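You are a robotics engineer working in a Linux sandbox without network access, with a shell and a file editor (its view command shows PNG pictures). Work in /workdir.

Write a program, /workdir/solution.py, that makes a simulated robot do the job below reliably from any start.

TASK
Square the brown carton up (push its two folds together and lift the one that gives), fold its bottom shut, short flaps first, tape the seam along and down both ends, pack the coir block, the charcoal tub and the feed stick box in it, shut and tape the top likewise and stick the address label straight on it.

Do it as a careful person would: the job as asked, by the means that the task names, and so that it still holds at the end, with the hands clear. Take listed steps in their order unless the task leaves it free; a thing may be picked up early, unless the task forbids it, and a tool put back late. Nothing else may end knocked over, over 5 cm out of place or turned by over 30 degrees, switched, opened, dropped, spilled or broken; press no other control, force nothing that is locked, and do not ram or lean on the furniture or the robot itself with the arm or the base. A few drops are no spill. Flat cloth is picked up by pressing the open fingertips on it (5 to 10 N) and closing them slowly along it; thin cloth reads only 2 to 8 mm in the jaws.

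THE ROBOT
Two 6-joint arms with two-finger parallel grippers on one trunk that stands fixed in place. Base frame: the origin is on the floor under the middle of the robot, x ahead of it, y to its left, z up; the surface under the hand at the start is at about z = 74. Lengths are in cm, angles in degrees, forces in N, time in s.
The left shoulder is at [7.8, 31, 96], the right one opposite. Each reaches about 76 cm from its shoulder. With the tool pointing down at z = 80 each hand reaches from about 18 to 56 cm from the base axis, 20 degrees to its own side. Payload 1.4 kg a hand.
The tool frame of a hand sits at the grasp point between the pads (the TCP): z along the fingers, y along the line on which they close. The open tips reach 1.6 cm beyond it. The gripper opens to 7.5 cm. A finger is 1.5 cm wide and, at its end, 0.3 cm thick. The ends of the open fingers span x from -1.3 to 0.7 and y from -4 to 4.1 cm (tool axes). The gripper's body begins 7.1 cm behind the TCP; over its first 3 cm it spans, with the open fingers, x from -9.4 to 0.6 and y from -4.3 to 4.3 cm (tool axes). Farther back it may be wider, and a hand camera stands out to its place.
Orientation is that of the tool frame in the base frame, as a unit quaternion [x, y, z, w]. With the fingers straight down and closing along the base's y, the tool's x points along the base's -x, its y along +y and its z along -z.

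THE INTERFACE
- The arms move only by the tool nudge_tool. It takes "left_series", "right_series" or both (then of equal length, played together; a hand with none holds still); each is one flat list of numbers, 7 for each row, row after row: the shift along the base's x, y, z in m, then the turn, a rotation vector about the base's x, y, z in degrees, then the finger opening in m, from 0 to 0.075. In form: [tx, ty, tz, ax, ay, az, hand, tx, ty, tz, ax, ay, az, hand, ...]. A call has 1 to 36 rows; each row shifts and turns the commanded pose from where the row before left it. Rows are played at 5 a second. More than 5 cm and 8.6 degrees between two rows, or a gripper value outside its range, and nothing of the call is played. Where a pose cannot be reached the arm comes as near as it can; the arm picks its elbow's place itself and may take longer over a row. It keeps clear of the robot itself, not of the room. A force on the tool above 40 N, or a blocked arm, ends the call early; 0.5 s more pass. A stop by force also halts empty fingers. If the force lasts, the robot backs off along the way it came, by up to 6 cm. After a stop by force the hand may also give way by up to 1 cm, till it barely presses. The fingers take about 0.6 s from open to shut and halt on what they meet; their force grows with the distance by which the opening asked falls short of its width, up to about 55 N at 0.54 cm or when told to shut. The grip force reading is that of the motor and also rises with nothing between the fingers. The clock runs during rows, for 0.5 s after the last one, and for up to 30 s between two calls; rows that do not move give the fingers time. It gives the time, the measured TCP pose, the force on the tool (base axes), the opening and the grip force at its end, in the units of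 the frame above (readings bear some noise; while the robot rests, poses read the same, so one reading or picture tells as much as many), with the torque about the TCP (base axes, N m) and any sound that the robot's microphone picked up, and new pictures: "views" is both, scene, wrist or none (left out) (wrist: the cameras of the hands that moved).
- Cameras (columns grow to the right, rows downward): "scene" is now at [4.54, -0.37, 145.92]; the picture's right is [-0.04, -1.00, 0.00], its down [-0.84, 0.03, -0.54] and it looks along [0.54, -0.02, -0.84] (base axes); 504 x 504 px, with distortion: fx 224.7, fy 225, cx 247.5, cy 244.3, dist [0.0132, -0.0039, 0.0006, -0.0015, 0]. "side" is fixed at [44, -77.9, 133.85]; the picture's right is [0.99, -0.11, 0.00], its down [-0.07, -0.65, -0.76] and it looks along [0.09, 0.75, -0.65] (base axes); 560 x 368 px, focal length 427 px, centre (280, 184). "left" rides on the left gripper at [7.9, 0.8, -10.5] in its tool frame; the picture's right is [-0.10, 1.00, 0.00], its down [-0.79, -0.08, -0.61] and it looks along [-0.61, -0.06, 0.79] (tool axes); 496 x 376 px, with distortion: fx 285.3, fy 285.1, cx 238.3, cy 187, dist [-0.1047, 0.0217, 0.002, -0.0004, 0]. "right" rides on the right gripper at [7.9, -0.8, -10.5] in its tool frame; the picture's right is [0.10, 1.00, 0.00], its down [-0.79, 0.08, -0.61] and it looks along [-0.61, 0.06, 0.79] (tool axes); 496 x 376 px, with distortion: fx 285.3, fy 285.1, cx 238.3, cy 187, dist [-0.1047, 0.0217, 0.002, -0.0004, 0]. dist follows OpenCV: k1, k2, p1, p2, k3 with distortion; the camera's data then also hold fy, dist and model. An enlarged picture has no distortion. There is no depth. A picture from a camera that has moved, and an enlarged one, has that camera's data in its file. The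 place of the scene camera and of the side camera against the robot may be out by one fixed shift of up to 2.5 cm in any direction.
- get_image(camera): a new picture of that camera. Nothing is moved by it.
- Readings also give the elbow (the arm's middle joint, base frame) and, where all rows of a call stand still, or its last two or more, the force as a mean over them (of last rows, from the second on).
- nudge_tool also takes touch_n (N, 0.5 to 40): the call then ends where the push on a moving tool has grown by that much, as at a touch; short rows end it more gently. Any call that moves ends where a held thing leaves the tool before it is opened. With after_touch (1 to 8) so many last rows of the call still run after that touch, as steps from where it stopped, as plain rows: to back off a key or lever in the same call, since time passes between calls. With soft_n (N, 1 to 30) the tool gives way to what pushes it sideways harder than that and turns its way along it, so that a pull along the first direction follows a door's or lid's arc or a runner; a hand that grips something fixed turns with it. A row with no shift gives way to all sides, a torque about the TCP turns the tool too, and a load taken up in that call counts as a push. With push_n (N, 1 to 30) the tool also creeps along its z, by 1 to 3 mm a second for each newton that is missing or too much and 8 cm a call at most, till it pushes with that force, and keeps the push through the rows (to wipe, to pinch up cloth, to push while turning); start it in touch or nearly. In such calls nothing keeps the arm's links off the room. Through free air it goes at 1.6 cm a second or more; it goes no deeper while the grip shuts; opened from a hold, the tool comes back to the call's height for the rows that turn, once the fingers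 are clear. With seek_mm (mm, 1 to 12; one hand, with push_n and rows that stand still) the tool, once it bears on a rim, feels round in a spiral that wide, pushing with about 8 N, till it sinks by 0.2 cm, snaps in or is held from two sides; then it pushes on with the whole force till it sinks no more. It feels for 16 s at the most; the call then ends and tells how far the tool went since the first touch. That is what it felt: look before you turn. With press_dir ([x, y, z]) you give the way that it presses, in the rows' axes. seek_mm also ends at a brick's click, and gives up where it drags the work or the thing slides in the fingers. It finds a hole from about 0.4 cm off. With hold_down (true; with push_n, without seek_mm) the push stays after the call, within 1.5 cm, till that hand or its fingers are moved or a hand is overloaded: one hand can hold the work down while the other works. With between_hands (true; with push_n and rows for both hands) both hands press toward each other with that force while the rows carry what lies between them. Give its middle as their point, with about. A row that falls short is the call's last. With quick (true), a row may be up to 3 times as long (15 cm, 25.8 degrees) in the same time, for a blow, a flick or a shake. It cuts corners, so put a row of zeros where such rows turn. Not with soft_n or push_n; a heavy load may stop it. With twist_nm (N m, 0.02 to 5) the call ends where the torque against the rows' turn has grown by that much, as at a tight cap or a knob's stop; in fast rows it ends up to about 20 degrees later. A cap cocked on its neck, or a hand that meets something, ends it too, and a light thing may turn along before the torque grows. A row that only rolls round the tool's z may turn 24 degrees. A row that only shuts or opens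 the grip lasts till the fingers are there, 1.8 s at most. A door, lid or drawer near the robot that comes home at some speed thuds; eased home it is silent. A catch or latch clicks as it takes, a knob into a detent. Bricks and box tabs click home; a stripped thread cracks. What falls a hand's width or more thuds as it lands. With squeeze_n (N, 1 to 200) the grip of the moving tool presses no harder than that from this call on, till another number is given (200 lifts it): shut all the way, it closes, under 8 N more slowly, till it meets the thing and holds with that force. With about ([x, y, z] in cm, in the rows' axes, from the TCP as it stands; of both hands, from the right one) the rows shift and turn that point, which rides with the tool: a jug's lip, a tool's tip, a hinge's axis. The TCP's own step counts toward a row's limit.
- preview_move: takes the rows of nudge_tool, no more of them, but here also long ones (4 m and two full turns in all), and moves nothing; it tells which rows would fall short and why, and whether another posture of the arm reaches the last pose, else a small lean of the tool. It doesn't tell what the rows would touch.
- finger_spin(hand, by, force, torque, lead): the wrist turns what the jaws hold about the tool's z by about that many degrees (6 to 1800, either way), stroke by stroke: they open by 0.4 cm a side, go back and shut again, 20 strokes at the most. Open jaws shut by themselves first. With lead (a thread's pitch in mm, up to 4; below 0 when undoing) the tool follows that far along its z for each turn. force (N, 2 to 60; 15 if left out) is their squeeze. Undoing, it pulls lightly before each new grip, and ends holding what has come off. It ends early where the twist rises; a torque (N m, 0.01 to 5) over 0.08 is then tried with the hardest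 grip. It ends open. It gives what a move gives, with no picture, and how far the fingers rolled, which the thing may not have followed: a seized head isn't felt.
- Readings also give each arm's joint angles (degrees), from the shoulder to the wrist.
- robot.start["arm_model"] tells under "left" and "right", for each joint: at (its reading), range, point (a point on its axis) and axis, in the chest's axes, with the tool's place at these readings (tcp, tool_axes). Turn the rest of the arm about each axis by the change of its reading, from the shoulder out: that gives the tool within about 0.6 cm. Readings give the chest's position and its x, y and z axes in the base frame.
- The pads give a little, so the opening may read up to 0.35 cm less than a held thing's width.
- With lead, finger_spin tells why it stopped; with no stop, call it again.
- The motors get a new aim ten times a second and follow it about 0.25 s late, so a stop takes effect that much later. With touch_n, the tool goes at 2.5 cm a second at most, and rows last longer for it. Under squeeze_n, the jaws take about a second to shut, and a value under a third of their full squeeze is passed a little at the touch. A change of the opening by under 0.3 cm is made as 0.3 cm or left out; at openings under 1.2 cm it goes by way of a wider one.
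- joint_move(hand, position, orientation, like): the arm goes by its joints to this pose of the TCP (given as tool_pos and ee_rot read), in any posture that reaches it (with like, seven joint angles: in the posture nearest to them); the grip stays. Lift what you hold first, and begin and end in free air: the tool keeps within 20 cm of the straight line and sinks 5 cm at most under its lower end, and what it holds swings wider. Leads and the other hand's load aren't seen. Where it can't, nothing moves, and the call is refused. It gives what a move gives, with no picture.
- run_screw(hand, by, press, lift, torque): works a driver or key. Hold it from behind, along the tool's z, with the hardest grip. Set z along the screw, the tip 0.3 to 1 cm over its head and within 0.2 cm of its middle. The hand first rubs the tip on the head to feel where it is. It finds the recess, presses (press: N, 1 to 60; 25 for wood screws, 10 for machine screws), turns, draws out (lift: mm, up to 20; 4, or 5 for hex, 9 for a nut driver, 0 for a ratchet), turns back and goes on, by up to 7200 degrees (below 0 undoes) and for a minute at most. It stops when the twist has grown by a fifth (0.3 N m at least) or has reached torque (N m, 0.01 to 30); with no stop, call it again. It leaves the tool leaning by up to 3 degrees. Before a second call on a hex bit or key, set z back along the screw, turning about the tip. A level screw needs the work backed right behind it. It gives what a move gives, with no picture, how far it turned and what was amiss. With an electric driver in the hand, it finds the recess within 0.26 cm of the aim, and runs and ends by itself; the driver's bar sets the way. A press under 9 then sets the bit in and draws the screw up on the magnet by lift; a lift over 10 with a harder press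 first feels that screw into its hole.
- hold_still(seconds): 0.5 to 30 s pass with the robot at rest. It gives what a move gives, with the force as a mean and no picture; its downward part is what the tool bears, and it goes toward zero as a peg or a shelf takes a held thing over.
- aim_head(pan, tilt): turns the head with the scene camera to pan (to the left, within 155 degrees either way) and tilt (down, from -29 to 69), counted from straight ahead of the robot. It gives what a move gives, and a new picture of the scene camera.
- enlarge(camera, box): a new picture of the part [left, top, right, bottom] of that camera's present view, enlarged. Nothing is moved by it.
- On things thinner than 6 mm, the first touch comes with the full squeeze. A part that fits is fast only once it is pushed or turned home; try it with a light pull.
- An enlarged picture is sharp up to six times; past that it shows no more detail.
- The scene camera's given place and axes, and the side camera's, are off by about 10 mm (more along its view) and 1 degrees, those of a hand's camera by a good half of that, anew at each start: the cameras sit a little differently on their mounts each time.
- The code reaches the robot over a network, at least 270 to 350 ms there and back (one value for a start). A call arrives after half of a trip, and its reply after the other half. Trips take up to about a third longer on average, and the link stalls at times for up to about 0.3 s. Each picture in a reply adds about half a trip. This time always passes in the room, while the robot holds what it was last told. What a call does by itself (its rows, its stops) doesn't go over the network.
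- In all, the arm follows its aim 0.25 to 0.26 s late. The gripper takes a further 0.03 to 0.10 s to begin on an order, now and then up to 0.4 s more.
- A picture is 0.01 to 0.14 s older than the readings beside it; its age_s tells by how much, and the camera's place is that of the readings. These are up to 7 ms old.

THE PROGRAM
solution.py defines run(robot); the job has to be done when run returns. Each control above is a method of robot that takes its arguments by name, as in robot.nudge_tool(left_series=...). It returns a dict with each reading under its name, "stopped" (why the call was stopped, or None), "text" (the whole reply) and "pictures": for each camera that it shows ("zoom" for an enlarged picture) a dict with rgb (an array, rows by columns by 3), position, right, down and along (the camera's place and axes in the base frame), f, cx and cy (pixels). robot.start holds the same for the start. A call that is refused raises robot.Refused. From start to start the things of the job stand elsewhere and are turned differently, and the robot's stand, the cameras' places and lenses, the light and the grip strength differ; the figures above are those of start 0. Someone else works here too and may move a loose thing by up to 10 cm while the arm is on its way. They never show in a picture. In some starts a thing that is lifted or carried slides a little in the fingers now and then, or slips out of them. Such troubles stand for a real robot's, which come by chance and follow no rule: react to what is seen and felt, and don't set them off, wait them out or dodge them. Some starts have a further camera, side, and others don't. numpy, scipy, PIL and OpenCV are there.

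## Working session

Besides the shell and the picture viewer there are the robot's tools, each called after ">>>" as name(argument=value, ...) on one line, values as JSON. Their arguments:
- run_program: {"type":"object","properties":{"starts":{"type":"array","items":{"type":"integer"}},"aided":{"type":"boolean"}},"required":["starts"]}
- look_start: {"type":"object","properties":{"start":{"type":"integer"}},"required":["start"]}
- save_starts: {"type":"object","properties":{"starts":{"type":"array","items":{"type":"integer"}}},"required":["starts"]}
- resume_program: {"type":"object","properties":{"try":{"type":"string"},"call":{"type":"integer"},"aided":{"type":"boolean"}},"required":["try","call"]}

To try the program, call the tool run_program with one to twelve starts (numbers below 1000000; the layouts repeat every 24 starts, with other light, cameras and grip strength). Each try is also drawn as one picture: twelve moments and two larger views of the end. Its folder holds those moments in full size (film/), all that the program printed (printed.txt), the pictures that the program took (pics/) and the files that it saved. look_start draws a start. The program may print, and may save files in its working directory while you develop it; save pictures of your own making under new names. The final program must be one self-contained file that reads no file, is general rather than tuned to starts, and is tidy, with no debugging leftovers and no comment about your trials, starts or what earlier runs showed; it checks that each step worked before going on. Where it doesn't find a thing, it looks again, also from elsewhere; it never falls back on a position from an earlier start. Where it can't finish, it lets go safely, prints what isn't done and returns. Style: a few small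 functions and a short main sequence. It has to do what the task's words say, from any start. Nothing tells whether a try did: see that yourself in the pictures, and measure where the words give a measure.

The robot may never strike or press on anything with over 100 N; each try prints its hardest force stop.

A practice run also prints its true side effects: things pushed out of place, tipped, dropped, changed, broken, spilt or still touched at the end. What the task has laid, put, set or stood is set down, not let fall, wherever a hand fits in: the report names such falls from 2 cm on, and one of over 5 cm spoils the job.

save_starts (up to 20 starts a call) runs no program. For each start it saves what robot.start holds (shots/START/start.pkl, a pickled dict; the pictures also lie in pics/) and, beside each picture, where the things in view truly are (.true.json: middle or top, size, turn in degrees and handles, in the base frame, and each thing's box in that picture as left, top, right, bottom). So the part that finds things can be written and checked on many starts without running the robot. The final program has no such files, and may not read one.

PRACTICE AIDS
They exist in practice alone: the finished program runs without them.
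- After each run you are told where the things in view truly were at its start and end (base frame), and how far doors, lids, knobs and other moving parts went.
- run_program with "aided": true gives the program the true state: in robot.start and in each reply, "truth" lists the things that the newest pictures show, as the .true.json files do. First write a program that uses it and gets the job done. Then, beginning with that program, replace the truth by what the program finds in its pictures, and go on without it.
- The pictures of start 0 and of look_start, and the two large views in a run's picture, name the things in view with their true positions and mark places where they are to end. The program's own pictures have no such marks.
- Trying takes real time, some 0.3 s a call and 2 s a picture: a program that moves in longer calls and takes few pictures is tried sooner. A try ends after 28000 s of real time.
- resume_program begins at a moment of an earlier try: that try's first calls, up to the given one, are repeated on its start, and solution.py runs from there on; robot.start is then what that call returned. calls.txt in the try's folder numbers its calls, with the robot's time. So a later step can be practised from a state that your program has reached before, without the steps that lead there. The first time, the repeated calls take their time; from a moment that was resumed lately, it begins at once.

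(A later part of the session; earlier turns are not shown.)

>>> run_program(starts=[144,145,146,147,148,149,152,154,155,156,157,163], aided=true)

```text
start 144: the program ran to its end; ended at 1483 s after 455 calls; force stops 0; side effects: none; picture: runs/095_start144/film.png
truly, at the start (base frame, cm): brown carton middle [45.2, -13.7, 74.2], turned -93.0 degrees; coir block middle [48.6, 3.6, 75.8], turned 7.0 degrees; brown carton inside top [40.8, -13.5, 81.8], turned -93.0 degrees; charcoal tub middle [68.4, -2.0, 76.8], turned -6.0 degrees; feed stick box middle [50.8, 15.9, 75.5], turned -97.0 degrees; address label middle [62.9, 12.0, 81.5], turned -83.0 degrees; brown carton front bottom flap middle [36.3, -13.2, 74.2], turned to 0.0 degrees (shut 90.0, open 0.0); brown carton left bottom flap middle [36.9, -9.7, 74.8], turned to 0.0 degrees (shut 90.0, open 0.0); brown carton back bottom flap middle [35.5, -28.2, 75.1], turned to 0.0 degrees (shut 90.0, open 0.0); brown carton left wall middle [45.4, -10.2, 74.8], turned to 2.0 degrees (shut 90.0, open 0.0); brown carton back wall middle [44.4, -28.7, 75.1], turned to 178.0 degrees (shut 90.0, open 0.0); brown carton right bottom flap middle [35.7, -31.7, 74.4], turned to -0.0 degrees (shut 90.0, open 0.0); brown carton right wall middle [44.1, -32.2, 74.4], turned to 2.0 degrees (shut 90.0, open 0.0); brown carton left top flap middle [53.9, -10.7, 74.8], turned to 0.0 degrees (shut 90.0, open 0.0); brown carton front top flap middle [54.1, -14.2, 74.2], turned to 0.0 degrees (shut 90.0, open 0.0); brown carton back top flap middle [53.2, -29.2, 75.1], turned to 0.0 degrees (shut 90.0, open 0.0)
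truly, at the end (base frame, cm): brown carton middle [48.5, -17.7, 79.2], turned -56.0 degrees; coir block middle [46.7, -19.9, 76.5], turned -56.0 degrees; brown carton inside top [42.1, -21.9, 74.8], turned -56.0 degrees; charcoal tub middle [40.6, -22.1, 76.9], turned -57.0 degrees; feed stick box middle [44.3, -28.3, 76.2], turned 123.0 degrees; address label middle [62.9, 12.0, 81.5], turned -83.0 degrees; green tape gun middle [38.3, -63.4, 76.9], turned 34.0 degrees; brown carton back top flap middle [36.0, -26.7, 88.1], turned to -1.1 degrees (shut 90.0, open 0.0); brown carton right top flap middle [48.6, -31.6, 87.7], turned to -1.2 degrees (shut 90.0, open 0.0); brown carton back wall middle [36.1, -26.7, 79.2], turned to 92.6 degrees (shut 90.0, open 0.0); brown carton right wall middle [48.5, -31.5, 79.2], turned to 87.4 degrees (shut 90.0, open 0.0)
truly, parts that move: brown carton front bottom flap turns from 90 (shut) to 0 (open) degrees: 0 at the start, -3.3 to 90.3 on the way, 90.2 at the end; brown carton left bottom flap turns from 90 (shut) to 0 (open) degrees: 0 at the start, -0.5 to 146.8 on the way, 89.9 at the end; brown carton back bottom flap turns from 90 (shut) to 0 (open) degrees: 0 at the start, -17.5 to 90.4 on the way, 90.2 at the end; brown carton left wall turns from 90 (shut) to 0 (open) degrees: 2 at the start, 2 to 135 on the way, 87.4 at the end; brown carton back wall turns from 90 (shut) to 0 (open) degrees: 178 at the start, 45 to 178 on the way, 92.6 at the end; brown carton right bottom flap turns from 90 (shut) to 0 (open) degrees: -0 at the start, -1.3 to 149.3 on the way, 89.9 at the end; brown carton right wall turns from 90 (shut) to 0 (open) degrees: 2 at the start, 2 to 135 on the way, 87.4 at the end; brown carton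 left top flap turns from 90 (shut) to 0 (open) degrees: 0 at the start, 0 to 0 on the way, 0 at the end
step 10 ok troubles 1 real 2958

start 145: the program ran to its end; ended at 1446 s after 433 calls; force stops 0; side effects: none; picture: runs/095_start145/film.png
truly, at the start (base frame, cm): brown carton middle [43.0, -14.5, 74.2], turned -90.0 degrees; coir block middle [34.0, 3.0, 75.8], turned -2.0 degrees; brown carton inside top [38.5, -14.5, 81.8], turned -90.0 degrees; charcoal tub middle [35.0, 15.2, 76.8], turned -20.0 degrees; feed stick box middle [45.6, 13.3, 75.5], turned 180.0 degrees; address label middle [54.5, 7.0, 81.5], turned -90.0 degrees; brown carton front bottom flap middle [34.1, -14.5, 74.2], turned to 0.0 degrees (shut 90.0, open 0.0); brown carton left bottom flap middle [34.5, -11.0, 74.8], turned to 0.0 degrees (shut 90.0, open 0.0); brown carton back bottom flap middle [34.1, -29.5, 75.1], turned to 0.0 degrees (shut 90.0, open 0.0); brown carton left wall middle [43.0, -11.0, 74.8], turned to 2.0 degrees (shut 90.0, open 0.0); brown carton back wall middle [43.0, -29.5, 75.1], turned to 178.0 degrees (shut 90.0, open 0.0); brown carton front top flap middle [51.9, -14.5, 74.2], turned to 0.0 degrees (shut 90.0, open 0.0); brown carton left top flap middle [51.5, -11.0, 74.8], turned to 0.0 degrees (shut 90.0, open 0.0); brown carton back top flap middle [51.9, -29.5, 75.1], turned to 0.0 degrees (shut 90.0, open 0.0); label feeder middle [57.1, 7.0, 77.7], turned -90.0 degrees; green tape gun middle [44.7, -50.2, 76.9], turned 4.0 degrees
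truly, at the end (base frame, cm): brown carton middle [49.0, -20.6, 79.2], turned -63.0 degrees; coir block middle [47.1, -22.9, 76.5], turned -63.0 degrees; brown carton inside top [42.1, -24.1, 74.8], turned -63.0 degrees; charcoal tub middle [40.7, -24.4, 76.9], turned 119.0 degrees; feed stick box middle [43.6, -31.1, 76.2], turned 119.0 degrees; address label middle [54.5, 7.0, 81.5], turned -90.0 degrees; green tape gun middle [37.7, -63.9, 76.9], turned 34.0 degrees; brown carton back top flap middle [35.5, -28.1, 88.1], turned to -1.4 degrees (shut 90.0, open 0.0); brown carton right top flap middle [47.4, -34.4, 87.7], turned to -1.3 degrees (shut 90.0, open 0.0); brown carton back wall middle [35.6, -28.1, 79.2], turned to 92.4 degrees (shut 90.0, open 0.0); brown carton right wall middle [47.3, -34.3, 79.2], turned to 87.6 degrees (shut 90.0, open 0.0); brown carton back bottom flap middle [39.0, -26.4, 74.2], turned to 90.2 degrees (shut 90.0, open 0.0)
truly, parts that move: brown carton front bottom flap turns from 90 (shut) to 0 (open) degrees: 0 at the start, -1.4 to 90.4 on the way, 90.2 at the end; brown carton left bottom flap turns from 90 (shut) to 0 (open) degrees: 0 at the start, 0 to 146.7 on the way, 89.9 at the end; brown carton back bottom flap turns from 90 (shut) to 0 (open) degrees: 0 at the start, -18.5 to 90.3 on the way, 90.2 at the end; brown carton left wall turns from 90 (shut) to 0 (open) degrees: 2 at the start, 2 to 135 on the way, 87.6 at the end; brown carton back wall turns from 90 (shut) to 0 (open) degrees: 178 at the start, 45 to 178 on the way, 92.4 at the end; brown carton front top flap turns from 90 (shut) to 0 (open) degrees: 0 at the start, -1.1 to 1.4 on the way, 0.4 at the end; brown carton left top flap turns from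 90 (shut) to 0 (open) degrees: 0 at the start, 0 to 0 on the way, -0 at the end; brown carton back top flap turns from 90 (shut) to 0 (open) degrees: 0 at the start, -1.4 to 7.1 on the way, -1.4 at the end
step 10 ok troubles 0 real 2955

start 146: the program ran to its end; ended at 1593 s after 526 calls; force stops 0; side effects: none; picture: runs/095_start146/film.png
truly, at the start (base frame, cm): brown carton middle [37.1, -8.8, 74.2], turned -92.0 degrees; coir block middle [41.0, 13.5, 75.8], turned -56.0 degrees; brown carton inside top [32.6, -8.7, 81.8], turned -92.0 degrees; charcoal tub middle [29.3, 18.8, 76.8], turned 56.0 degrees; feed stick box middle [41.8, 24.5, 75.5], turned 168.0 degrees; address label middle [57.8, 14.6, 81.5], turned -83.0 degrees; brown carton left bottom flap middle [28.8, -5.0, 74.8], turned to 0.0 degrees (shut 90.0, open 0.0); brown carton front bottom flap middle [28.2, -8.5, 74.2], turned to 0.0 degrees (shut 90.0, open 0.0); brown carton left wall middle [37.2, -5.3, 74.8], turned to 2.0 degrees (shut 90.0, open 0.0); brown carton back bottom flap middle [27.6, -23.4, 75.1], turned to 0.0 degrees (shut 90.0, open 0.0); brown carton left top flap middle [45.7, -5.7, 74.8], turned to 0.0 degrees (shut 90.0, open 0.0); brown carton back wall middle [36.5, -23.8, 75.1], turned to 178.0 degrees (shut 90.0, open 0.0); brown carton front top flap middle [46.0, -9.2, 74.2], turned to 0.0 degrees (shut 90.0, open 0.0); brown carton right bottom flap middle [27.8, -27.0, 74.4], turned to -0.0 degrees (shut 90.0, open 0.0); brown carton right wall middle [36.3, -27.4, 74.4], turned to 2.0 degrees (shut 90.0, open 0.0); brown carton back top flap middle [45.3, -24.2, 75.1], turned to 0.0 degrees (shut 90.0, open 0.0)
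truly, at the end (base frame, cm): brown carton middle [50.1, -17.2, 79.2], turned -66.0 degrees; coir block middle [47.7, -18.6, 76.5], turned -66.0 degrees; brown carton inside top [43.1, -20.3, 74.8], turned -66.0 degrees; charcoal tub middle [41.5, -20.0, 76.9], turned -73.0 degrees; feed stick box middle [44.4, -27.3, 76.2], turned -66.0 degrees; address label middle [57.8, 14.6, 81.5], turned -83.0 degrees; green tape gun middle [37.7, -64.0, 76.9], turned 34.0 degrees; brown carton back top flap middle [36.4, -23.9, 88.1], turned to 0.9 degrees (shut 90.0, open 0.0); brown carton right top flap middle [47.8, -30.9, 87.7], turned to -1.4 degrees (shut 90.0, open 0.0); brown carton back wall middle [36.3, -24.0, 79.2], turned to 92.6 degrees (shut 90.0, open 0.0); brown carton right wall middle [47.7, -30.8, 79.2], turned to 87.4 degrees (shut 90.0, open 0.0)
truly, parts that move: brown carton left bottom flap turns from 90 (shut) to 0 (open) degrees: 0 at the start, 0 to 147.4 on the way, 89.9 at the end; brown carton front bottom flap turns from 90 (shut) to 0 (open) degrees: 0 at the start, -3.3 to 90.4 on the way, 90.2 at the end; brown carton left wall turns from 90 (shut) to 0 (open) degrees: 2 at the start, 2 to 135 on the way, 87.4 at the end; brown carton back bottom flap turns from 90 (shut) to 0 (open) degrees: 0 at the start, -16.8 to 90.4 on the way, 90.3 at the end; brown carton left top flap turns from 90 (shut) to 0 (open) degrees: 0 at the start, 0 to 0 on the way, 0 at the end; brown carton back wall turns from 90 (shut) to 0 (open) degrees: 178 at the start, 45 to 178 on the way, 92.6 at the end; brown carton front top flap turns from 90 (shut) to 0 (open) degrees: 0 at the start, -1.2 to 1.5 on the way, 1.3 at the end; brown carton right bottom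 flap turns from 90 (shut) to 0 (open) degrees: -0 at the start, -0.8 to 151.2 on the way, 89.9 at the end
solution.py:2634: UserWarning: Optimal rotation is not uniquely or poorly defined for the given sets of vectors.
  R=Rotation.align_vectors(b-b.mean(0),a-a.mean(0))[0].as_matrix(); c.pose=Pose(b.mean(0)-R@a.mean(0),R); c.err=abs(c.pose@a-b).max(); return c
step 10 ok troubles 3 real 3166

start 147: the program ran to its end; ended at 1455 s after 462 calls; force stops 0; side effects: none; picture: runs/095_start147/film.png
truly, at the start (base frame, cm): brown carton middle [46.3, -4.6, 74.2], turned -87.0 degrees; coir block middle [38.6, 15.2, 75.8], turned -4.0 degrees; brown carton inside top [41.8, -4.9, 81.8], turned -87.0 degrees; charcoal tub middle [47.3, 23.6, 76.8], turned 163.0 degrees; feed stick box middle [48.1, 13.1, 75.5], turned 86.0 degrees; address label middle [57.6, 18.4, 81.5], turned -99.0 degrees; brown carton back bottom flap middle [38.3, -20.1, 75.1], turned to 0.0 degrees (shut 90.0, open 0.0); brown carton front bottom flap middle [37.4, -5.2, 74.2], turned to 0.0 degrees (shut 90.0, open 0.0); brown carton left bottom flap middle [37.6, -1.6, 74.8], turned to 0.0 degrees (shut 90.0, open 0.0); brown carton back wall middle [47.2, -19.6, 75.1], turned to 178.0 degrees (shut 90.0, open 0.0); brown carton left wall middle [46.1, -1.1, 74.8], turned to 2.0 degrees (shut 90.0, open 0.0); label feeder middle [60.2, 18.0, 77.7], turned -99.0 degrees; brown carton back top flap middle [56.1, -19.1, 75.1], turned to 0.0 degrees (shut 90.0, open 0.0); brown carton front top flap middle [55.2, -4.1, 74.2], turned to 0.0 degrees (shut 90.0, open 0.0); brown carton left top flap middle [54.5, -0.6, 74.8], turned to 0.0 degrees (shut 90.0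, open 0.0); green tape gun middle [52.3, -37.1, 76.9], turned 1.0 degrees
truly, at the end (base frame, cm): brown carton middle [50.3, -17.6, 79.2], turned -64.0 degrees; coir block middle [47.9, -19.1, 76.5], turned -64.0 degrees; brown carton inside top [43.4, -21.0, 74.8], turned -64.0 degrees; charcoal tub middle [42.2, -21.1, 76.9], turned -153.0 degrees; feed stick box middle [45.2, -27.6, 76.2], turned 116.0 degrees; address label middle [57.6, 18.4, 81.5], turned -99.0 degrees; green tape gun middle [38.7, -63.7, 76.9], turned 36.0 degrees; brown carton back top flap middle [36.9, -24.9, 88.1], turned to 0.7 degrees (shut 90.0, open 0.0); brown carton right top flap middle [48.6, -31.4, 87.7], turned to -1.2 degrees (shut 90.0, open 0.0); brown carton back wall middle [36.8, -24.9, 79.2], turned to 92.6 degrees (shut 90.0, open 0.0); brown carton right wall middle [48.5, -31.3, 79.2], turned to 87.4 degrees (shut 90.0, open 0.0)
truly, parts that move: brown carton back bottom flap turns from 90 (shut) to 0 (open) degrees: 0 at the start, -17.6 to 90.3 on the way, 90.2 at the end; brown carton front bottom flap turns from 90 (shut) to 0 (open) degrees: 0 at the start, -4.7 to 90.3 on the way, 90.2 at the end; brown carton left bottom flap turns from 90 (shut) to 0 (open) degrees: 0 at the start, 0 to 147.3 on the way, 89.9 at the end; brown carton back wall turns from 90 (shut) to 0 (open) degrees: 178 at the start, 45 to 178 on the way, 92.6 at the end; brown carton left wall turns from 90 (shut) to 0 (open) degrees: 2 at the start, 2 to 135 on the way, 87.4 at the end; brown carton back top flap turns from 90 (shut) to 0 (open) degrees: 0 at the start, -0.4 to 6.7 on the way, 0.7 at the end; brown carton front top flap turns from 90 (shut) to 0 (open) degrees: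 0 at the start, -0.1 to 1.7 on the way, 0.8 at the end; brown carton left top flap turns from 90 (shut) to 0 (open) degrees: 0 at the start, 0 to 0 on the way, -0 at the end
step 10 ok troubles 1 real 3003

start 148: the program ran to its end; ended at 1793 s after 570 calls; force stops 0; side effects: swap charcoal is still touched; picture: runs/095_start148/film.png
truly, at the start (base frame, cm): brown carton middle [45.5, -17.8, 74.2], turned -92.0 degrees; coir block middle [42.1, -0.2, 75.8], turned -4.0 degrees; brown carton inside top [41.0, -17.6, 81.8], turned -92.0 degrees; charcoal tub middle [29.0, 8.7, 76.8], turned -108.0 degrees; feed stick box middle [37.6, 9.6, 75.5], turned 100.0 degrees; address label middle [55.8, 4.0, 81.5], turned -116.0 degrees; brown carton left bottom flap middle [37.1, -14.0, 74.8], turned to 0.0 degrees (shut 90.0, open 0.0); brown carton front bottom flap middle [36.6, -17.5, 74.2], turned to 0.0 degrees (shut 90.0, open 0.0); brown carton left wall middle [45.6, -14.3, 74.8], turned to 2.0 degrees (shut 90.0, open 0.0); brown carton back bottom flap middle [36.1, -32.5, 75.1], turned to 0.0 degrees (shut 90.0, open 0.0); brown carton back wall middle [45.0, -32.8, 75.1], turned to 178.0 degrees (shut 90.0, open 0.0); brown carton left top flap middle [54.0, -14.5, 74.8], turned to 0.0 degrees (shut 90.0, open 0.0); brown carton front top flap middle [54.3, -18.0, 74.2], turned to 0.0 degrees (shut 90.0, open 0.0); brown carton back top flap middle [53.9, -33.0, 75.1], turned to 0.0 degrees (shut 90.0, open 0.0); label feeder middle [58.1, 2.9, 77.7], turned -116.0 degrees; green tape gun middle [44.7, -53.1, 76.9], turned -15.0 degrees
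truly, at the end (base frame, cm): brown carton middle [49.5, -21.1, 79.2], turned -60.0 degrees; coir block middle [47.6, -24.2, 76.4], turned -65.0 degrees; brown carton inside top [42.8, -24.9, 74.8], turned -60.0 degrees; charcoal tub middle [21.8, -55.2, 98.3], turned -134.0 degrees; feed stick box middle [44.7, -31.6, 76.2], turned -61.0 degrees; address label middle [55.8, 4.0, 81.5], turned -116.0 degrees; green tape gun middle [39.0, -63.2, 76.9], turned 37.0 degrees; brown carton back top flap middle [36.4, -29.3, 88.1], turned to -1.5 degrees (shut 90.0, open 0.0); brown carton right top flap middle [48.6, -35.0, 87.7], turned to -1.5 degrees (shut 90.0, open 0.0); brown carton back wall middle [36.5, -29.2, 79.2], turned to 92.6 degrees (shut 90.0, open 0.0); brown carton right wall middle [48.5, -34.9, 79.2], turned to 87.4 degrees (shut 90.0, open 0.0); brown carton back bottom flap middle [39.8, -27.4, 74.2], turned to 90.2 degrees (shut 90.0, open 0.0); brown carton right bottom flap middle [46.5, -31.7, 74.6], turned to 89.9 degrees (shut 90.0, open 0.0); brown carton left top flap middle [37.5, -15.5, 87.7], turned to 0.8 degrees (shut 90.0, open 0.0)
truly, parts that move: brown carton left bottom flap turns from 90 (shut) to 0 (open) degrees: 0 at the start, 0 to 147.9 on the way, 89.9 at the end; brown carton front bottom flap turns from 90 (shut) to 0 (open) degrees: 0 at the start, -3.9 to 90.3 on the way, 90.1 at the end; brown carton left wall turns from 90 (shut) to 0 (open) degrees: 2 at the start, 2 to 135 on the way, 87.4 at the end; brown carton back bottom flap turns from 90 (shut) to 0 (open) degrees: 0 at the start, -18.2 to 90.3 on the way, 90.2 at the end; brown carton back wall turns from 90 (shut) to 0 (open) degrees: 178 at the start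, 45 to 178 on the way, 92.6 at the end; brown carton left top flap turns from 90 (shut) to 0 (open) degrees: 0 at the start, 0 to 0.8 on the way, 0.8 at the end; brown carton front top flap turns from 90 (shut) to 0 (open) degrees: 0 at the start, -2.1 to 1.4 on the way, 0.6 at the end; brown carton back top flap turns from 90 (shut) to 0 (open) degrees: 0 at the start, -1.7 to 3 on the way, -1.5 at the end
step 10 FAILED Failed('gave up') troubles 13 real 3523

start 149: the program ran to its end; ended at 1508 s after 472 calls; force stops 0; side effects: none; picture: runs/095_start149/film.png
truly, at the start (base frame, cm): brown carton middle [37.6, -7.4, 74.2], turned -67.0 degrees; coir block middle [28.6, 10.7, 75.8], turned 1.0 degrees; brown carton inside top [33.5, -9.2, 81.8], turned -67.0 degrees; charcoal tub middle [39.5, 10.2, 76.8], turned 106.0 degrees; feed stick box middle [33.9, 21.9, 75.5], turned -14.0 degrees; address label middle [52.9, 14.2, 81.5], turned -91.0 degrees; brown carton left bottom flap middle [28.4, -7.6, 74.8], turned to 0.0 degrees (shut 90.0, open 0.0); brown carton front bottom flap middle [29.5, -11.0, 74.2], turned to 0.0 degrees (shut 90.0, open 0.0); brown carton left wall middle [36.2, -4.2, 74.8], turned to 2.0 degrees (shut 90.0, open 0.0); brown carton back bottom flap middle [35.4, -24.7, 75.1], turned to 0.0 degrees (shut 90.0, open 0.0); label feeder middle [55.5, 14.2, 77.7], turned -91.0 degrees; brown carton back wall middle [43.6, -21.2, 75.1], turned to 178.0 degrees (shut 90.0, open 0.0); brown carton left top flap middle [44.0, -0.8, 74.8], turned to 0.0 degrees (shut 90.0, open 0.0); brown carton front top flap middle [45.8, -3.9, 74.2], turned to 0.0 degrees (shut 90.0, open 0.0); brown carton back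 top flap middle [51.7, -17.7, 75.1], turned to 0.0 degrees (shut 90.0, open 0.0); green tape gun middle [40.5, -41.7, 76.9], turned -9.0 degrees
truly, at the end (base frame, cm): brown carton middle [50.6, -16.7, 79.2], turned -64.0 degrees; coir block middle [48.1, -17.9, 76.5], turned 116.0 degrees; brown carton inside top [43.7, -20.0, 74.8], turned -64.0 degrees; charcoal tub middle [41.8, -19.3, 76.9], turned -71.0 degrees; feed stick box middle [44.9, -26.2, 76.2], turned 116.0 degrees; address label middle [52.9, 14.2, 81.5], turned -91.0 degrees; green tape gun middle [39.0, -63.6, 76.9], turned 36.0 degrees; brown carton back top flap middle [37.0, -23.9, 88.1], turned to -0.8 degrees (shut 90.0, open 0.0); brown carton right top flap middle [48.7, -30.5, 87.7], turned to -1.4 degrees (shut 90.0, open 0.0); brown carton back wall middle [37.0, -23.9, 79.2], turned to 92.6 degrees (shut 90.0, open 0.0); brown carton right wall middle [48.6, -30.4, 79.2], turned to 87.4 degrees (shut 90.0, open 0.0)
truly, parts that move: brown carton left bottom flap turns from 90 (shut) to 0 (open) degrees: 0 at the start, 0 to 148 on the way, 89.9 at the end; brown carton front bottom flap turns from 90 (shut) to 0 (open) degrees: 0 at the start, -3.5 to 90.3 on the way, 90.2 at the end; brown carton left wall turns from 90 (shut) to 0 (open) degrees: 2 at the start, 2 to 135 on the way, 87.4 at the end; brown carton back bottom flap turns from 90 (shut) to 0 (open) degrees: 0 at the start, -19.3 to 90.4 on the way, 90.2 at the end; brown carton back wall turns from 90 (shut) to 0 (open) degrees: 178 at the start, 45 to 178 on the way, 92.6 at the end; brown carton left top flap turns from 90 (shut) to 0 (open) degrees: 0 at the start, 0 to 0 on the way, 0 at the end; brown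 carton front top flap turns from 90 (shut) to 0 (open) degrees: 0 at the start, -0.4 to 2.8 on the way, 0.6 at the end; brown carton back top flap turns from 90 (shut) to 0 (open) degrees: 0 at the start, -2 to 1.7 on the way, -0.8 at the end
step 10 ok troubles 0 real 3073

start 152: the program ran to its end; ended at 1479 s after 458 calls; force stops 0; side effects: none; picture: runs/095_start152/film.png
truly, at the start (base frame, cm): coir block middle [37.4, 1.9, 75.8], turned -6.0 degrees; brown carton inside top [36.6, -23.5, 81.8], turned -69.0 degrees; charcoal tub middle [50.0, -3.5, 76.8], turned -12.0 degrees; feed stick box middle [49.1, 7.5, 75.5], turned 154.0 degrees; address label middle [63.6, 3.3, 81.5], turned -84.0 degrees; brown carton back bottom flap middle [37.8, -39.0, 75.1], turned to 0.0 degrees (shut 90.0, open 0.0); brown carton front bottom flap middle [32.5, -25.1, 74.2], turned to 0.0 degrees (shut 90.0, open 0.0); brown carton back wall middle [46.1, -35.9, 75.1], turned to 178.0 degrees (shut 90.0, open 0.0); brown carton left bottom flap middle [31.6, -21.6, 74.8], turned to 0.0 degrees (shut 90.0, open 0.0); brown carton right bottom flap middle [39.5, -42.2, 74.4], turned to -0.0 degrees (shut 90.0, open 0.0); brown carton left wall middle [39.5, -18.6, 74.8], turned to 2.0 degrees (shut 90.0, open 0.0); brown carton back top flap middle [54.4, -32.7, 75.1], turned to 0.0 degrees (shut 90.0, open 0.0); brown carton front top flap middle [49.1, -18.7, 74.2], turned to 0.0 degrees (shut 90.0, open 0.0); brown carton left top flap middle [47.4, -15.5, 74.8], turned to 0.0 degrees (shut 90.0, open 0.0); green tape gun middle [48.8, -59.1, 76.9], turned 10.0 degrees
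truly, at the end (base frame, cm): brown carton middle [49.9, -21.8, 79.2], turned -63.0 degrees; coir block middle [47.9, -24.0, 76.5], turned -63.0 degrees; brown carton inside top [43.1, -25.3, 74.8], turned -63.0 degrees; charcoal tub middle [41.5, -25.2, 76.9], turned 118.0 degrees; feed stick box middle [44.6, -32.2, 76.2], turned 119.0 degrees; address label middle [63.6, 3.3, 81.5], turned -84.0 degrees; green tape gun middle [39.3, -63.5, 76.9], turned 36.0 degrees; brown carton back top flap middle [36.5, -29.4, 88.1], turned to -1.2 degrees (shut 90.0, open 0.0); brown carton right top flap middle [48.4, -35.6, 87.7], turned to -1.2 degrees (shut 90.0, open 0.0); brown carton back wall middle [36.5, -29.4, 79.2], turned to 92.6 degrees (shut 90.0, open 0.0); brown carton right wall middle [48.3, -35.5, 79.2], turned to 87.4 degrees (shut 90.0, open 0.0); brown carton back bottom flap middle [39.9, -27.6, 74.2], turned to 90.2 degrees (shut 90.0, open 0.0); brown carton right bottom flap middle [46.4, -32.2, 74.6], turned to 89.9 degrees (shut 90.0, open 0.0)
truly, parts that move: brown carton back bottom flap turns from 90 (shut) to 0 (open) degrees: 0 at the start, -18.1 to 90.4 on the way, 90.2 at the end; brown carton front bottom flap turns from 90 (shut) to 0 (open) degrees: 0 at the start, -1.9 to 90.4 on the way, 90.2 at the end; brown carton back wall turns from 90 (shut) to 0 (open) degrees: 178 at the start, 45 to 178 on the way, 92.6 at the end; brown carton left bottom flap turns from 90 (shut) to 0 (open) degrees: 0 at the start, 0 to 150 on the way, 89.9 at the end; brown carton right bottom flap turns from 90 (shut) to 0 (open) degrees: -0 at the start, -1.1 to 150.6 on the way, 89.9 at the end; brown carton left wall turns from 90 (shut) to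 0 (open) degrees: 2 at the start, 2 to 135 on the way, 87.4 at the end; brown carton back top flap turns from 90 (shut) to 0 (open) degrees: 0 at the start, -2 to 7.1 on the way, -1.2 at the end; brown carton front top flap turns from 90 (shut) to 0 (open) degrees: 0 at the start, -1.6 to 2.3 on the way, 1 at the end
step 10 ok troubles 1 real 3045

start 154: the program ran to its end; ended at 1380 s after 418 calls; force stops 0; side effects: none; picture: runs/095_start154/film.png
truly, at the start (base frame, cm): brown carton middle [38.1, -13.0, 74.2], turned -97.0 degrees; coir block middle [34.0, 3.0, 75.8], turned -2.0 degrees; brown carton inside top [33.7, -12.4, 81.8], turned -97.0 degrees; charcoal tub middle [32.6, 13.3, 76.8], turned -83.0 degrees; feed stick box middle [46.1, 5.8, 75.5], turned -90.0 degrees; address label middle [55.9, 6.2, 81.5], turned -116.0 degrees; brown carton back wall middle [36.2, -27.8, 75.1], turned to 178.0 degrees (shut 90.0, open 0.0); brown carton right wall middle [35.8, -31.3, 74.4], turned to 2.0 degrees (shut 90.0, open 0.0); brown carton back bottom flap middle [27.4, -26.7, 75.1], turned to 0.0 degrees (shut 90.0, open 0.0); brown carton back top flap middle [45.0, -28.9, 75.1], turned to 0.0 degrees (shut 90.0, open 0.0); brown carton right bottom flap middle [27.3, -30.3, 74.4], turned to -0.0 degrees (shut 90.0, open 0.0); brown carton right top flap middle [44.2, -32.4, 74.4], turned to -0.0 degrees (shut 90.0, open 0.0); brown carton left wall middle [38.5, -9.5, 74.8], turned to 2.0 degrees (shut 90.0, open 0.0); brown carton front bottom flap middle [29.3, -11.9, 74.2], turned to 0.0 degrees (shut 90.0, open 0.0); brown carton front top flap middle [46.9, -14.1, 74.2], turned to 0.0 degrees (shut 90.0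, open 0.0); brown carton left bottom flap middle [30.1, -8.4, 74.8], turned to 0.0 degrees (shut 90.0, open 0.0)
truly, at the end (base frame, cm): brown carton middle [49.5, -21.6, 79.2], turned -65.0 degrees; coir block middle [47.2, -23.3, 76.5], turned -65.0 degrees; brown carton inside top [42.5, -24.8, 74.8], turned -65.0 degrees; charcoal tub middle [41.6, -24.6, 77.1], turned 18.0 degrees; feed stick box middle [43.6, -31.6, 76.2], turned -65.0 degrees; address label middle [55.9, 6.2, 81.5], turned -116.0 degrees; green tape gun middle [37.9, -63.1, 76.9], turned 35.0 degrees; brown carton back top flap middle [35.8, -28.6, 88.1], turned to -0.3 degrees (shut 90.0, open 0.0); brown carton right top flap middle [47.3, -35.3, 87.7], turned to -1.2 degrees (shut 90.0, open 0.0); brown carton back wall middle [35.8, -28.6, 79.2], turned to 92.6 degrees (shut 90.0, open 0.0); brown carton right wall middle [47.3, -35.3, 79.2], turned to 87.4 degrees (shut 90.0, open 0.0); brown carton right bottom flap middle [45.6, -31.9, 74.6], turned to 89.9 degrees (shut 90.0, open 0.0); brown carton back bottom flap middle [39.2, -27.0, 74.2], turned to 90.2 degrees (shut 90.0, open 0.0)
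truly, parts that move: brown carton back wall turns from 90 (shut) to 0 (open) degrees: 178 at the start, 45 to 178 on the way, 92.6 at the end; brown carton right wall turns from 90 (shut) to 0 (open) degrees: 2 at the start, 2 to 135 on the way, 87.4 at the end; brown carton back bottom flap turns from 90 (shut) to 0 (open) degrees: 0 at the start, -16.4 to 90.3 on the way, 90.2 at the end; brown carton back top flap turns from 90 (shut) to 0 (open) degrees: 0 at the start, -2 to 2 on the way, -0.3 at the end; brown carton right bottom flap turns from 90 (shut) to 0 (open) degrees: -0 at the start, -0.6 to 148.5 on the way, 89.9 at the end; brown carton right top flap turns from 90 (shut) to 0 (open) degrees: -0 at the start, -1.2 to 1.2 on the way, -1.2 at the end; brown carton left wall turns from 90 (shut) to 0 (open) degrees: 2 at the start, 2 to 135 on the way, 87.4 at the end; brown carton front bottom flap turns from 90 (shut) to 0 (open) degrees: 0 at the start, -4.1 to 90.3 on the way, 90.2 at the end
step 10 ok troubles 0 real 2784

start 155: the program ran to its end; ended at 1557 s after 467 calls; force stops 0; side effects: none; picture: runs/095_start155/film.png
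truly, at the start (base frame, cm): brown carton middle [37.3, -18.7, 74.2], turned -81.0 degrees; coir block middle [40.1, -0.9, 75.8], turned -3.0 degrees; brown carton inside top [32.9, -19.4, 81.8], turned -81.0 degrees; charcoal tub middle [29.0, 4.2, 76.8], turned -21.0 degrees; feed stick box middle [41.3, 8.9, 75.5], turned -36.0 degrees; address label middle [56.0, 2.8, 81.5], turned -110.0 degrees; brown carton back bottom flap middle [30.9, -34.9, 75.1], turned to 0.0 degrees (shut 90.0, open 0.0); brown carton back wall middle [39.7, -33.5, 75.1], turned to 178.0 degrees (shut 90.0, open 0.0); brown carton front bottom flap middle [28.5, -20.1, 74.2], turned to 0.0 degrees (shut 90.0, open 0.0); brown carton left bottom flap middle [28.4, -16.6, 74.8], turned to 0.0 degrees (shut 90.0, open 0.0); brown carton left wall middle [36.7, -15.2, 74.8], turned to 2.0 degrees (shut 90.0, open 0.0); brown carton back top flap middle [48.5, -32.1, 75.1], turned to 0.0 degrees (shut 90.0, open 0.0); brown carton front top flap middle [46.1, -17.3, 74.2], turned to 0.0 degrees (shut 90.0, open 0.0); brown carton left top flap middle [45.1, -13.9, 74.8], turned to 0.0 degrees (shut 90.0, open 0.0); green tape gun middle [45.2, -59.7, 76.9], turned 5.0 degrees; label feeder middle [58.5, 1.9, 77.7], turned -110.0 degrees
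truly, at the end (base frame, cm): brown carton middle [49.6, -22.9, 79.2], turned -60.0 degrees; coir block middle [48.0, -25.8, 76.4], turned -60.0 degrees; brown carton inside top [42.9, -26.7, 74.8], turned -60.0 degrees; charcoal tub middle [41.5, -27.2, 76.9], turned -58.0 degrees; feed stick box middle [44.6, -33.4, 76.2], turned -60.0 degrees; address label middle [56.0, 2.8, 81.5], turned -110.0 degrees; green tape gun middle [37.4, -63.6, 76.9], turned 36.0 degrees; brown carton back top flap middle [36.5, -31.1, 88.1], turned to -1.2 degrees (shut 90.0, open 0.0); brown carton back wall middle [36.6, -31.0, 79.2], turned to 92.6 degrees (shut 90.0, open 0.0); brown carton right top flap middle [48.7, -36.7, 87.7], turned to -1.1 degrees (shut 90.0, open 0.0); brown carton right wall middle [48.6, -36.7, 79.2], turned to 87.4 degrees (shut 90.0, open 0.0); brown carton back bottom flap middle [39.9, -29.2, 74.2], turned to 90.2 degrees (shut 90.0, open 0.0); brown carton right bottom flap middle [46.6, -33.4, 74.6], turned to 89.9 degrees (shut 90.0, open 0.0); brown carton left top flap middle [37.5, -17.2, 87.7], turned to -0.0 degrees (shut 90.0, open 0.0)
truly, parts that move: brown carton back bottom flap turns from 90 (shut) to 0 (open) degrees: 0 at the start, -17.5 to 90.4 on the way, 90.2 at the end; brown carton back wall turns from 90 (shut) to 0 (open) degrees: 178 at the start, 45 to 178 on the way, 92.6 at the end; brown carton front bottom flap turns from 90 (shut) to 0 (open) degrees: 0 at the start, -4.1 to 90.3 on the way, 90.2 at the end; brown carton left bottom flap turns from 90 (shut) to 0 (open) degrees: 0 at the start, 0 to 146 on the way, 89.9 at the end; brown carton left wall turns from 90 (shut) to 0 (open) degrees: 2 at the start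, 2 to 135 on the way, 87.4 at the end; brown carton back top flap turns from 90 (shut) to 0 (open) degrees: 0 at the start, -3.5 to 4.3 on the way, -1.2 at the end; brown carton front top flap turns from 90 (shut) to 0 (open) degrees: 0 at the start, -1.5 to 3.6 on the way, 0.2 at the end; brown carton left top flap turns from 90 (shut) to 0 (open) degrees: 0 at the start, 0 to 0 on the way, -0 at the end
step 10 ok troubles 2 real 3167

start 156: the program ran to its end; ended at 1561 s after 477 calls; force stops 0; side effects: none; picture: runs/095_start156/film.png
truly, at the start (base frame, cm): brown carton middle [49.6, -8.8, 74.2], turned -120.0 degrees; coir block middle [37.0, 11.8, 75.8], turned -161.0 degrees; brown carton inside top [45.7, -6.6, 81.8], turned -120.0 degrees; charcoal tub middle [35.8, 21.2, 76.8], turned -146.0 degrees; feed stick box middle [49.6, 18.5, 75.5], turned 111.0 degrees; address label middle [61.0, 14.3, 81.5], turned -111.0 degrees; brown carton back bottom flap middle [34.4, -17.4, 75.1], turned to 0.0 degrees (shut 90.0, open 0.0); brown carton right bottom flap middle [33.0, -20.7, 74.4], turned to -0.0 degrees (shut 90.0, open 0.0); brown carton back wall middle [42.2, -21.8, 75.1], turned to 178.0 degrees (shut 90.0, open 0.0); brown carton front bottom flap middle [41.9, -4.4, 74.2], turned to 0.0 degrees (shut 90.0, open 0.0); brown carton left bottom flap middle [44.0, -1.5, 74.8], turned to 0.0 degrees (shut 90.0, open 0.0); brown carton left wall middle [51.3, -5.8, 74.8], turned to 2.0 degrees (shut 90.0, open 0.0); brown carton back top flap middle [49.9, -26.2, 75.1], turned to 0.0 degrees (shut 90.0, open 0.0); brown carton front top flap middle [57.3, -13.2, 74.2], turned to 0.0 degrees (shut 90.0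, open 0.0); brown carton left top flap middle [58.7, -10.0, 74.8], turned to 0.0 degrees (shut 90.0, open 0.0); label feeder middle [63.4, 13.3, 77.7], turned -111.0 degrees
truly, at the end (base frame, cm): brown carton middle [49.2, -17.4, 79.2], turned -64.0 degrees; coir block middle [47.0, -19.4, 76.5], turned 116.0 degrees; charcoal tub middle [40.9, -21.2, 76.9], turned -149.0 degrees; feed stick box middle [43.8, -27.7, 76.2], turned 117.0 degrees; address label middle [61.0, 14.3, 81.5], turned -111.0 degrees; green tape gun middle [39.2, -63.6, 76.9], turned 36.0 degrees; brown carton back top flap middle [35.7, -24.8, 88.1], turned to -0.2 degrees (shut 90.0, open 0.0); brown carton right top flap middle [47.4, -31.2, 87.7], turned to -1.2 degrees (shut 90.0, open 0.0); brown carton back wall middle [35.7, -24.8, 79.2], turned to 92.6 degrees (shut 90.0, open 0.0); brown carton right wall middle [47.4, -31.1, 79.2], turned to 87.4 degrees (shut 90.0, open 0.0); brown carton right bottom flap middle [45.5, -27.8, 74.6], turned to 89.9 degrees (shut 90.0, open 0.0)
truly, parts that move: brown carton back bottom flap turns from 90 (shut) to 0 (open) degrees: 0 at the start, -16 to 90.3 on the way, 90.2 at the end; brown carton right bottom flap turns from 90 (shut) to 0 (open) degrees: -0 at the start, -0.6 to 148.6 on the way, 89.9 at the end; brown carton back wall turns from 90 (shut) to 0 (open) degrees: 178 at the start, 45 to 178 on the way, 92.6 at the end; brown carton front bottom flap turns from 90 (shut) to 0 (open) degrees: 0 at the start, -4.4 to 90.4 on the way, 90.2 at the end; brown carton left bottom flap turns from 90 (shut) to 0 (open) degrees: 0 at the start, 0 to 149.2 on the way, 89.9 at the end; brown carton left wall turns from 90 (shut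) to 0 (open) degrees: 2 at the start, 2 to 135 on the way, 87.4 at the end; brown carton back top flap turns from 90 (shut) to 0 (open) degrees: 0 at the start, -2.2 to 7.6 on the way, -0.2 at the end; brown carton front top flap turns from 90 (shut) to 0 (open) degrees: 0 at the start, -0.5 to 3.4 on the way, 0.9 at the end
step 10 ok troubles 1 real 3114

start 157: the program ran to its end; ended at 1473 s after 449 calls; force stops 0; side effects: none; picture: runs/095_start157/film.png
truly, at the start (base frame, cm): coir block middle [27.7, 9.2, 75.8], turned -64.0 degrees; brown carton inside top [25.0, -18.1, 81.8], turned -80.0 degrees; charcoal tub middle [43.9, 0.4, 76.8], turned 34.0 degrees; feed stick box middle [40.2, 11.3, 75.5], turned 119.0 degrees; address label middle [53.6, 7.9, 81.5], turned -96.0 degrees; brown carton back wall middle [31.9, -32.2, 75.1], turned to 178.0 degrees (shut 90.0, open 0.0); brown carton left wall middle [28.8, -13.9, 74.8], turned to 2.0 degrees (shut 90.0, open 0.0); brown carton back top flap middle [40.7, -30.7, 75.1], turned to 0.0 degrees (shut 90.0, open 0.0); brown carton back bottom flap middle [23.1, -33.6, 75.1], turned to 0.0 degrees (shut 90.0, open 0.0); brown carton right wall middle [32.5, -35.6, 74.4], turned to 2.0 degrees (shut 90.0, open 0.0); brown carton front top flap middle [38.2, -15.9, 74.2], turned to 0.0 degrees (shut 90.0, open 0.0); brown carton front bottom flap middle [20.7, -18.8, 74.2], turned to 0.0 degrees (shut 90.0, open 0.0); brown carton left top flap middle [37.2, -12.5, 74.8], turned to 0.0 degrees (shut 90.0, open 0.0); brown carton left bottom flap middle [20.5, -15.3, 74.8], turned to 0.0 degrees (shut 90.0, open 0.0); brown carton right top flap middle [40.9, -34.2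, 74.4], turned to -0.0 degrees (shut 90.0, open 0.0); brown carton right bottom flap middle [24.1, -37.0, 74.4], turned to -0.0 degrees (shut 90.0, open 0.0)
truly, at the end (base frame, cm): brown carton middle [49.6, -17.1, 79.2], turned -63.0 degrees; coir block middle [47.4, -18.9, 76.5], turned 117.0 degrees; brown carton inside top [42.8, -20.5, 74.8], turned -63.0 degrees; charcoal tub middle [41.2, -20.2, 76.9], turned 118.0 degrees; feed stick box middle [44.0, -27.2, 76.2], turned 117.0 degrees; address label middle [53.6, 7.9, 81.5], turned -96.0 degrees; green tape gun middle [39.3, -63.4, 76.9], turned 34.0 degrees; brown carton back top flap middle [36.2, -24.6, 88.1], turned to -0.2 degrees (shut 90.0, open 0.0); brown carton right top flap middle [48.0, -30.9, 87.7], turned to -1.2 degrees (shut 90.0, open 0.0); brown carton back wall middle [36.2, -24.6, 79.2], turned to 92.6 degrees (shut 90.0, open 0.0); brown carton right wall middle [47.9, -30.8, 79.2], turned to 87.4 degrees (shut 90.0, open 0.0)
truly, parts that move: brown carton back wall turns from 90 (shut) to 0 (open) degrees: 178 at the start, 45 to 178 on the way, 92.6 at the end; brown carton left wall turns from 90 (shut) to 0 (open) degrees: 2 at the start, 2 to 135 on the way, 87.4 at the end; brown carton back top flap turns from 90 (shut) to 0 (open) degrees: 0 at the start, -2.1 to 1.6 on the way, -0.2 at the end; brown carton back bottom flap turns from 90 (shut) to 0 (open) degrees: 0 at the start, -17.6 to 90.3 on the way, 90.2 at the end; brown carton right wall turns from 90 (shut) to 0 (open) degrees: 2 at the start, 2 to 135 on the way, 87.4 at the end; brown carton front top flap turns from 90 (shut) to 0 (open) degrees: 0 at the start, -0.5 to 3.1 on the way, -0.1 at the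 end; brown carton front bottom flap turns from 90 (shut) to 0 (open) degrees: 0 at the start, -1.5 to 90.3 on the way, 90.2 at the end; brown carton left top flap turns from 90 (shut) to 0 (open) degrees: 0 at the start, 0 to 0 on the way, -0 at the end
step 10 ok troubles 0 real 2987

start 163: the program ran to its end; ended at 1533 s after 469 calls; force stops 0; side effects: none; picture: runs/095_start163/film.png
truly, at the start (base frame, cm): brown carton middle [42.1, -14.2, 74.2], turned -82.0 degrees; coir block middle [32.2, 3.7, 75.8], turned 1.0 degrees; brown carton inside top [37.7, -14.9, 81.8], turned -82.0 degrees; charcoal tub middle [33.3, 14.2, 76.8], turned 145.0 degrees; feed stick box middle [47.4, 9.9, 75.5], turned 81.0 degrees; address label middle [57.1, 3.8, 81.5], turned -99.0 degrees; brown carton left bottom flap middle [33.2, -12.0, 74.8], turned to 0.0 degrees (shut 90.0, open 0.0); brown carton front bottom flap middle [33.3, -15.5, 74.2], turned to 0.0 degrees (shut 90.0, open 0.0); brown carton back bottom flap middle [35.5, -30.3, 75.1], turned to 0.0 degrees (shut 90.0, open 0.0); brown carton left wall middle [41.6, -10.7, 74.8], turned to 2.0 degrees (shut 90.0, open 0.0); brown carton right bottom flap middle [36.4, -33.8, 74.4], turned to -0.0 degrees (shut 90.0, open 0.0); brown carton back wall middle [44.3, -29.1, 75.1], turned to 178.0 degrees (shut 90.0, open 0.0); brown carton right wall middle [44.8, -32.5, 74.4], turned to 2.0 degrees (shut 90.0, open 0.0); brown carton left top flap middle [50.0, -9.5, 74.8], turned to 0.0 degrees (shut 90.0, open 0.0); brown carton front top flap middle [50.9, -12.9, 74.2], turned to 0.0 degrees (shut 90.0, open 0.0); label feeder middle [59.7, 3.4, 77.7], turned -99.0 degrees
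truly, at the end (base frame, cm): brown carton middle [49.9, -22.9, 79.2], turned -63.0 degrees; coir block middle [48.1, -25.4, 76.5], turned -63.0 degrees; brown carton inside top [43.1, -26.4, 74.8], turned -63.0 degrees; charcoal tub middle [41.9, -26.7, 76.9], turned -154.0 degrees; feed stick box middle [44.7, -33.2, 76.2], turned -64.0 degrees; address label middle [57.1, 3.8, 81.5], turned -99.0 degrees; green tape gun middle [37.8, -62.9, 76.9], turned 37.0 degrees; brown carton back top flap middle [36.5, -30.5, 88.1], turned to -0.6 degrees (shut 90.0, open 0.0); brown carton right top flap middle [48.3, -36.7, 87.7], turned to -1.3 degrees (shut 90.0, open 0.0); brown carton back wall middle [36.5, -30.5, 79.2], turned to 92.6 degrees (shut 90.0, open 0.0); brown carton right wall middle [48.3, -36.7, 79.2], turned to 87.4 degrees (shut 90.0, open 0.0); brown carton back bottom flap middle [39.9, -28.7, 74.2], turned to 90.2 degrees (shut 90.0, open 0.0); brown carton right bottom flap middle [46.4, -33.3, 74.6], turned to 89.9 degrees (shut 90.0, open 0.0)
truly, parts that move: brown carton left bottom flap turns from 90 (shut) to 0 (open) degrees: 0 at the start, 0 to 147.1 on the way, 89.9 at the end; brown carton front bottom flap turns from 90 (shut) to 0 (open) degrees: 0 at the start, -12.5 to 90.3 on the way, 90.2 at the end; brown carton back bottom flap turns from 90 (shut) to 0 (open) degrees: 0 at the start, -18.7 to 90.4 on the way, 90.2 at the end; brown carton left wall turns from 90 (shut) to 0 (open) degrees: 2 at the start, 2 to 135 on the way, 87.4 at the end; brown carton right bottom flap turns from 90 (shut) to 0 (open) degrees: -0 at the start, -2.7 to 151.1 on the way, 89.9 at the end; brown carton back wall turns from 90 (shut) to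 0 (open) degrees: 178 at the start, 45 to 178 on the way, 92.6 at the end; brown carton right wall turns from 90 (shut) to 0 (open) degrees: 2 at the start, 2 to 135 on the way, 87.4 at the end; brown carton left top flap turns from 90 (shut) to 0 (open) degrees: 0 at the start, 0 to 0 on the way, -0 at the end
step 10 ok troubles 1 real 3128
```

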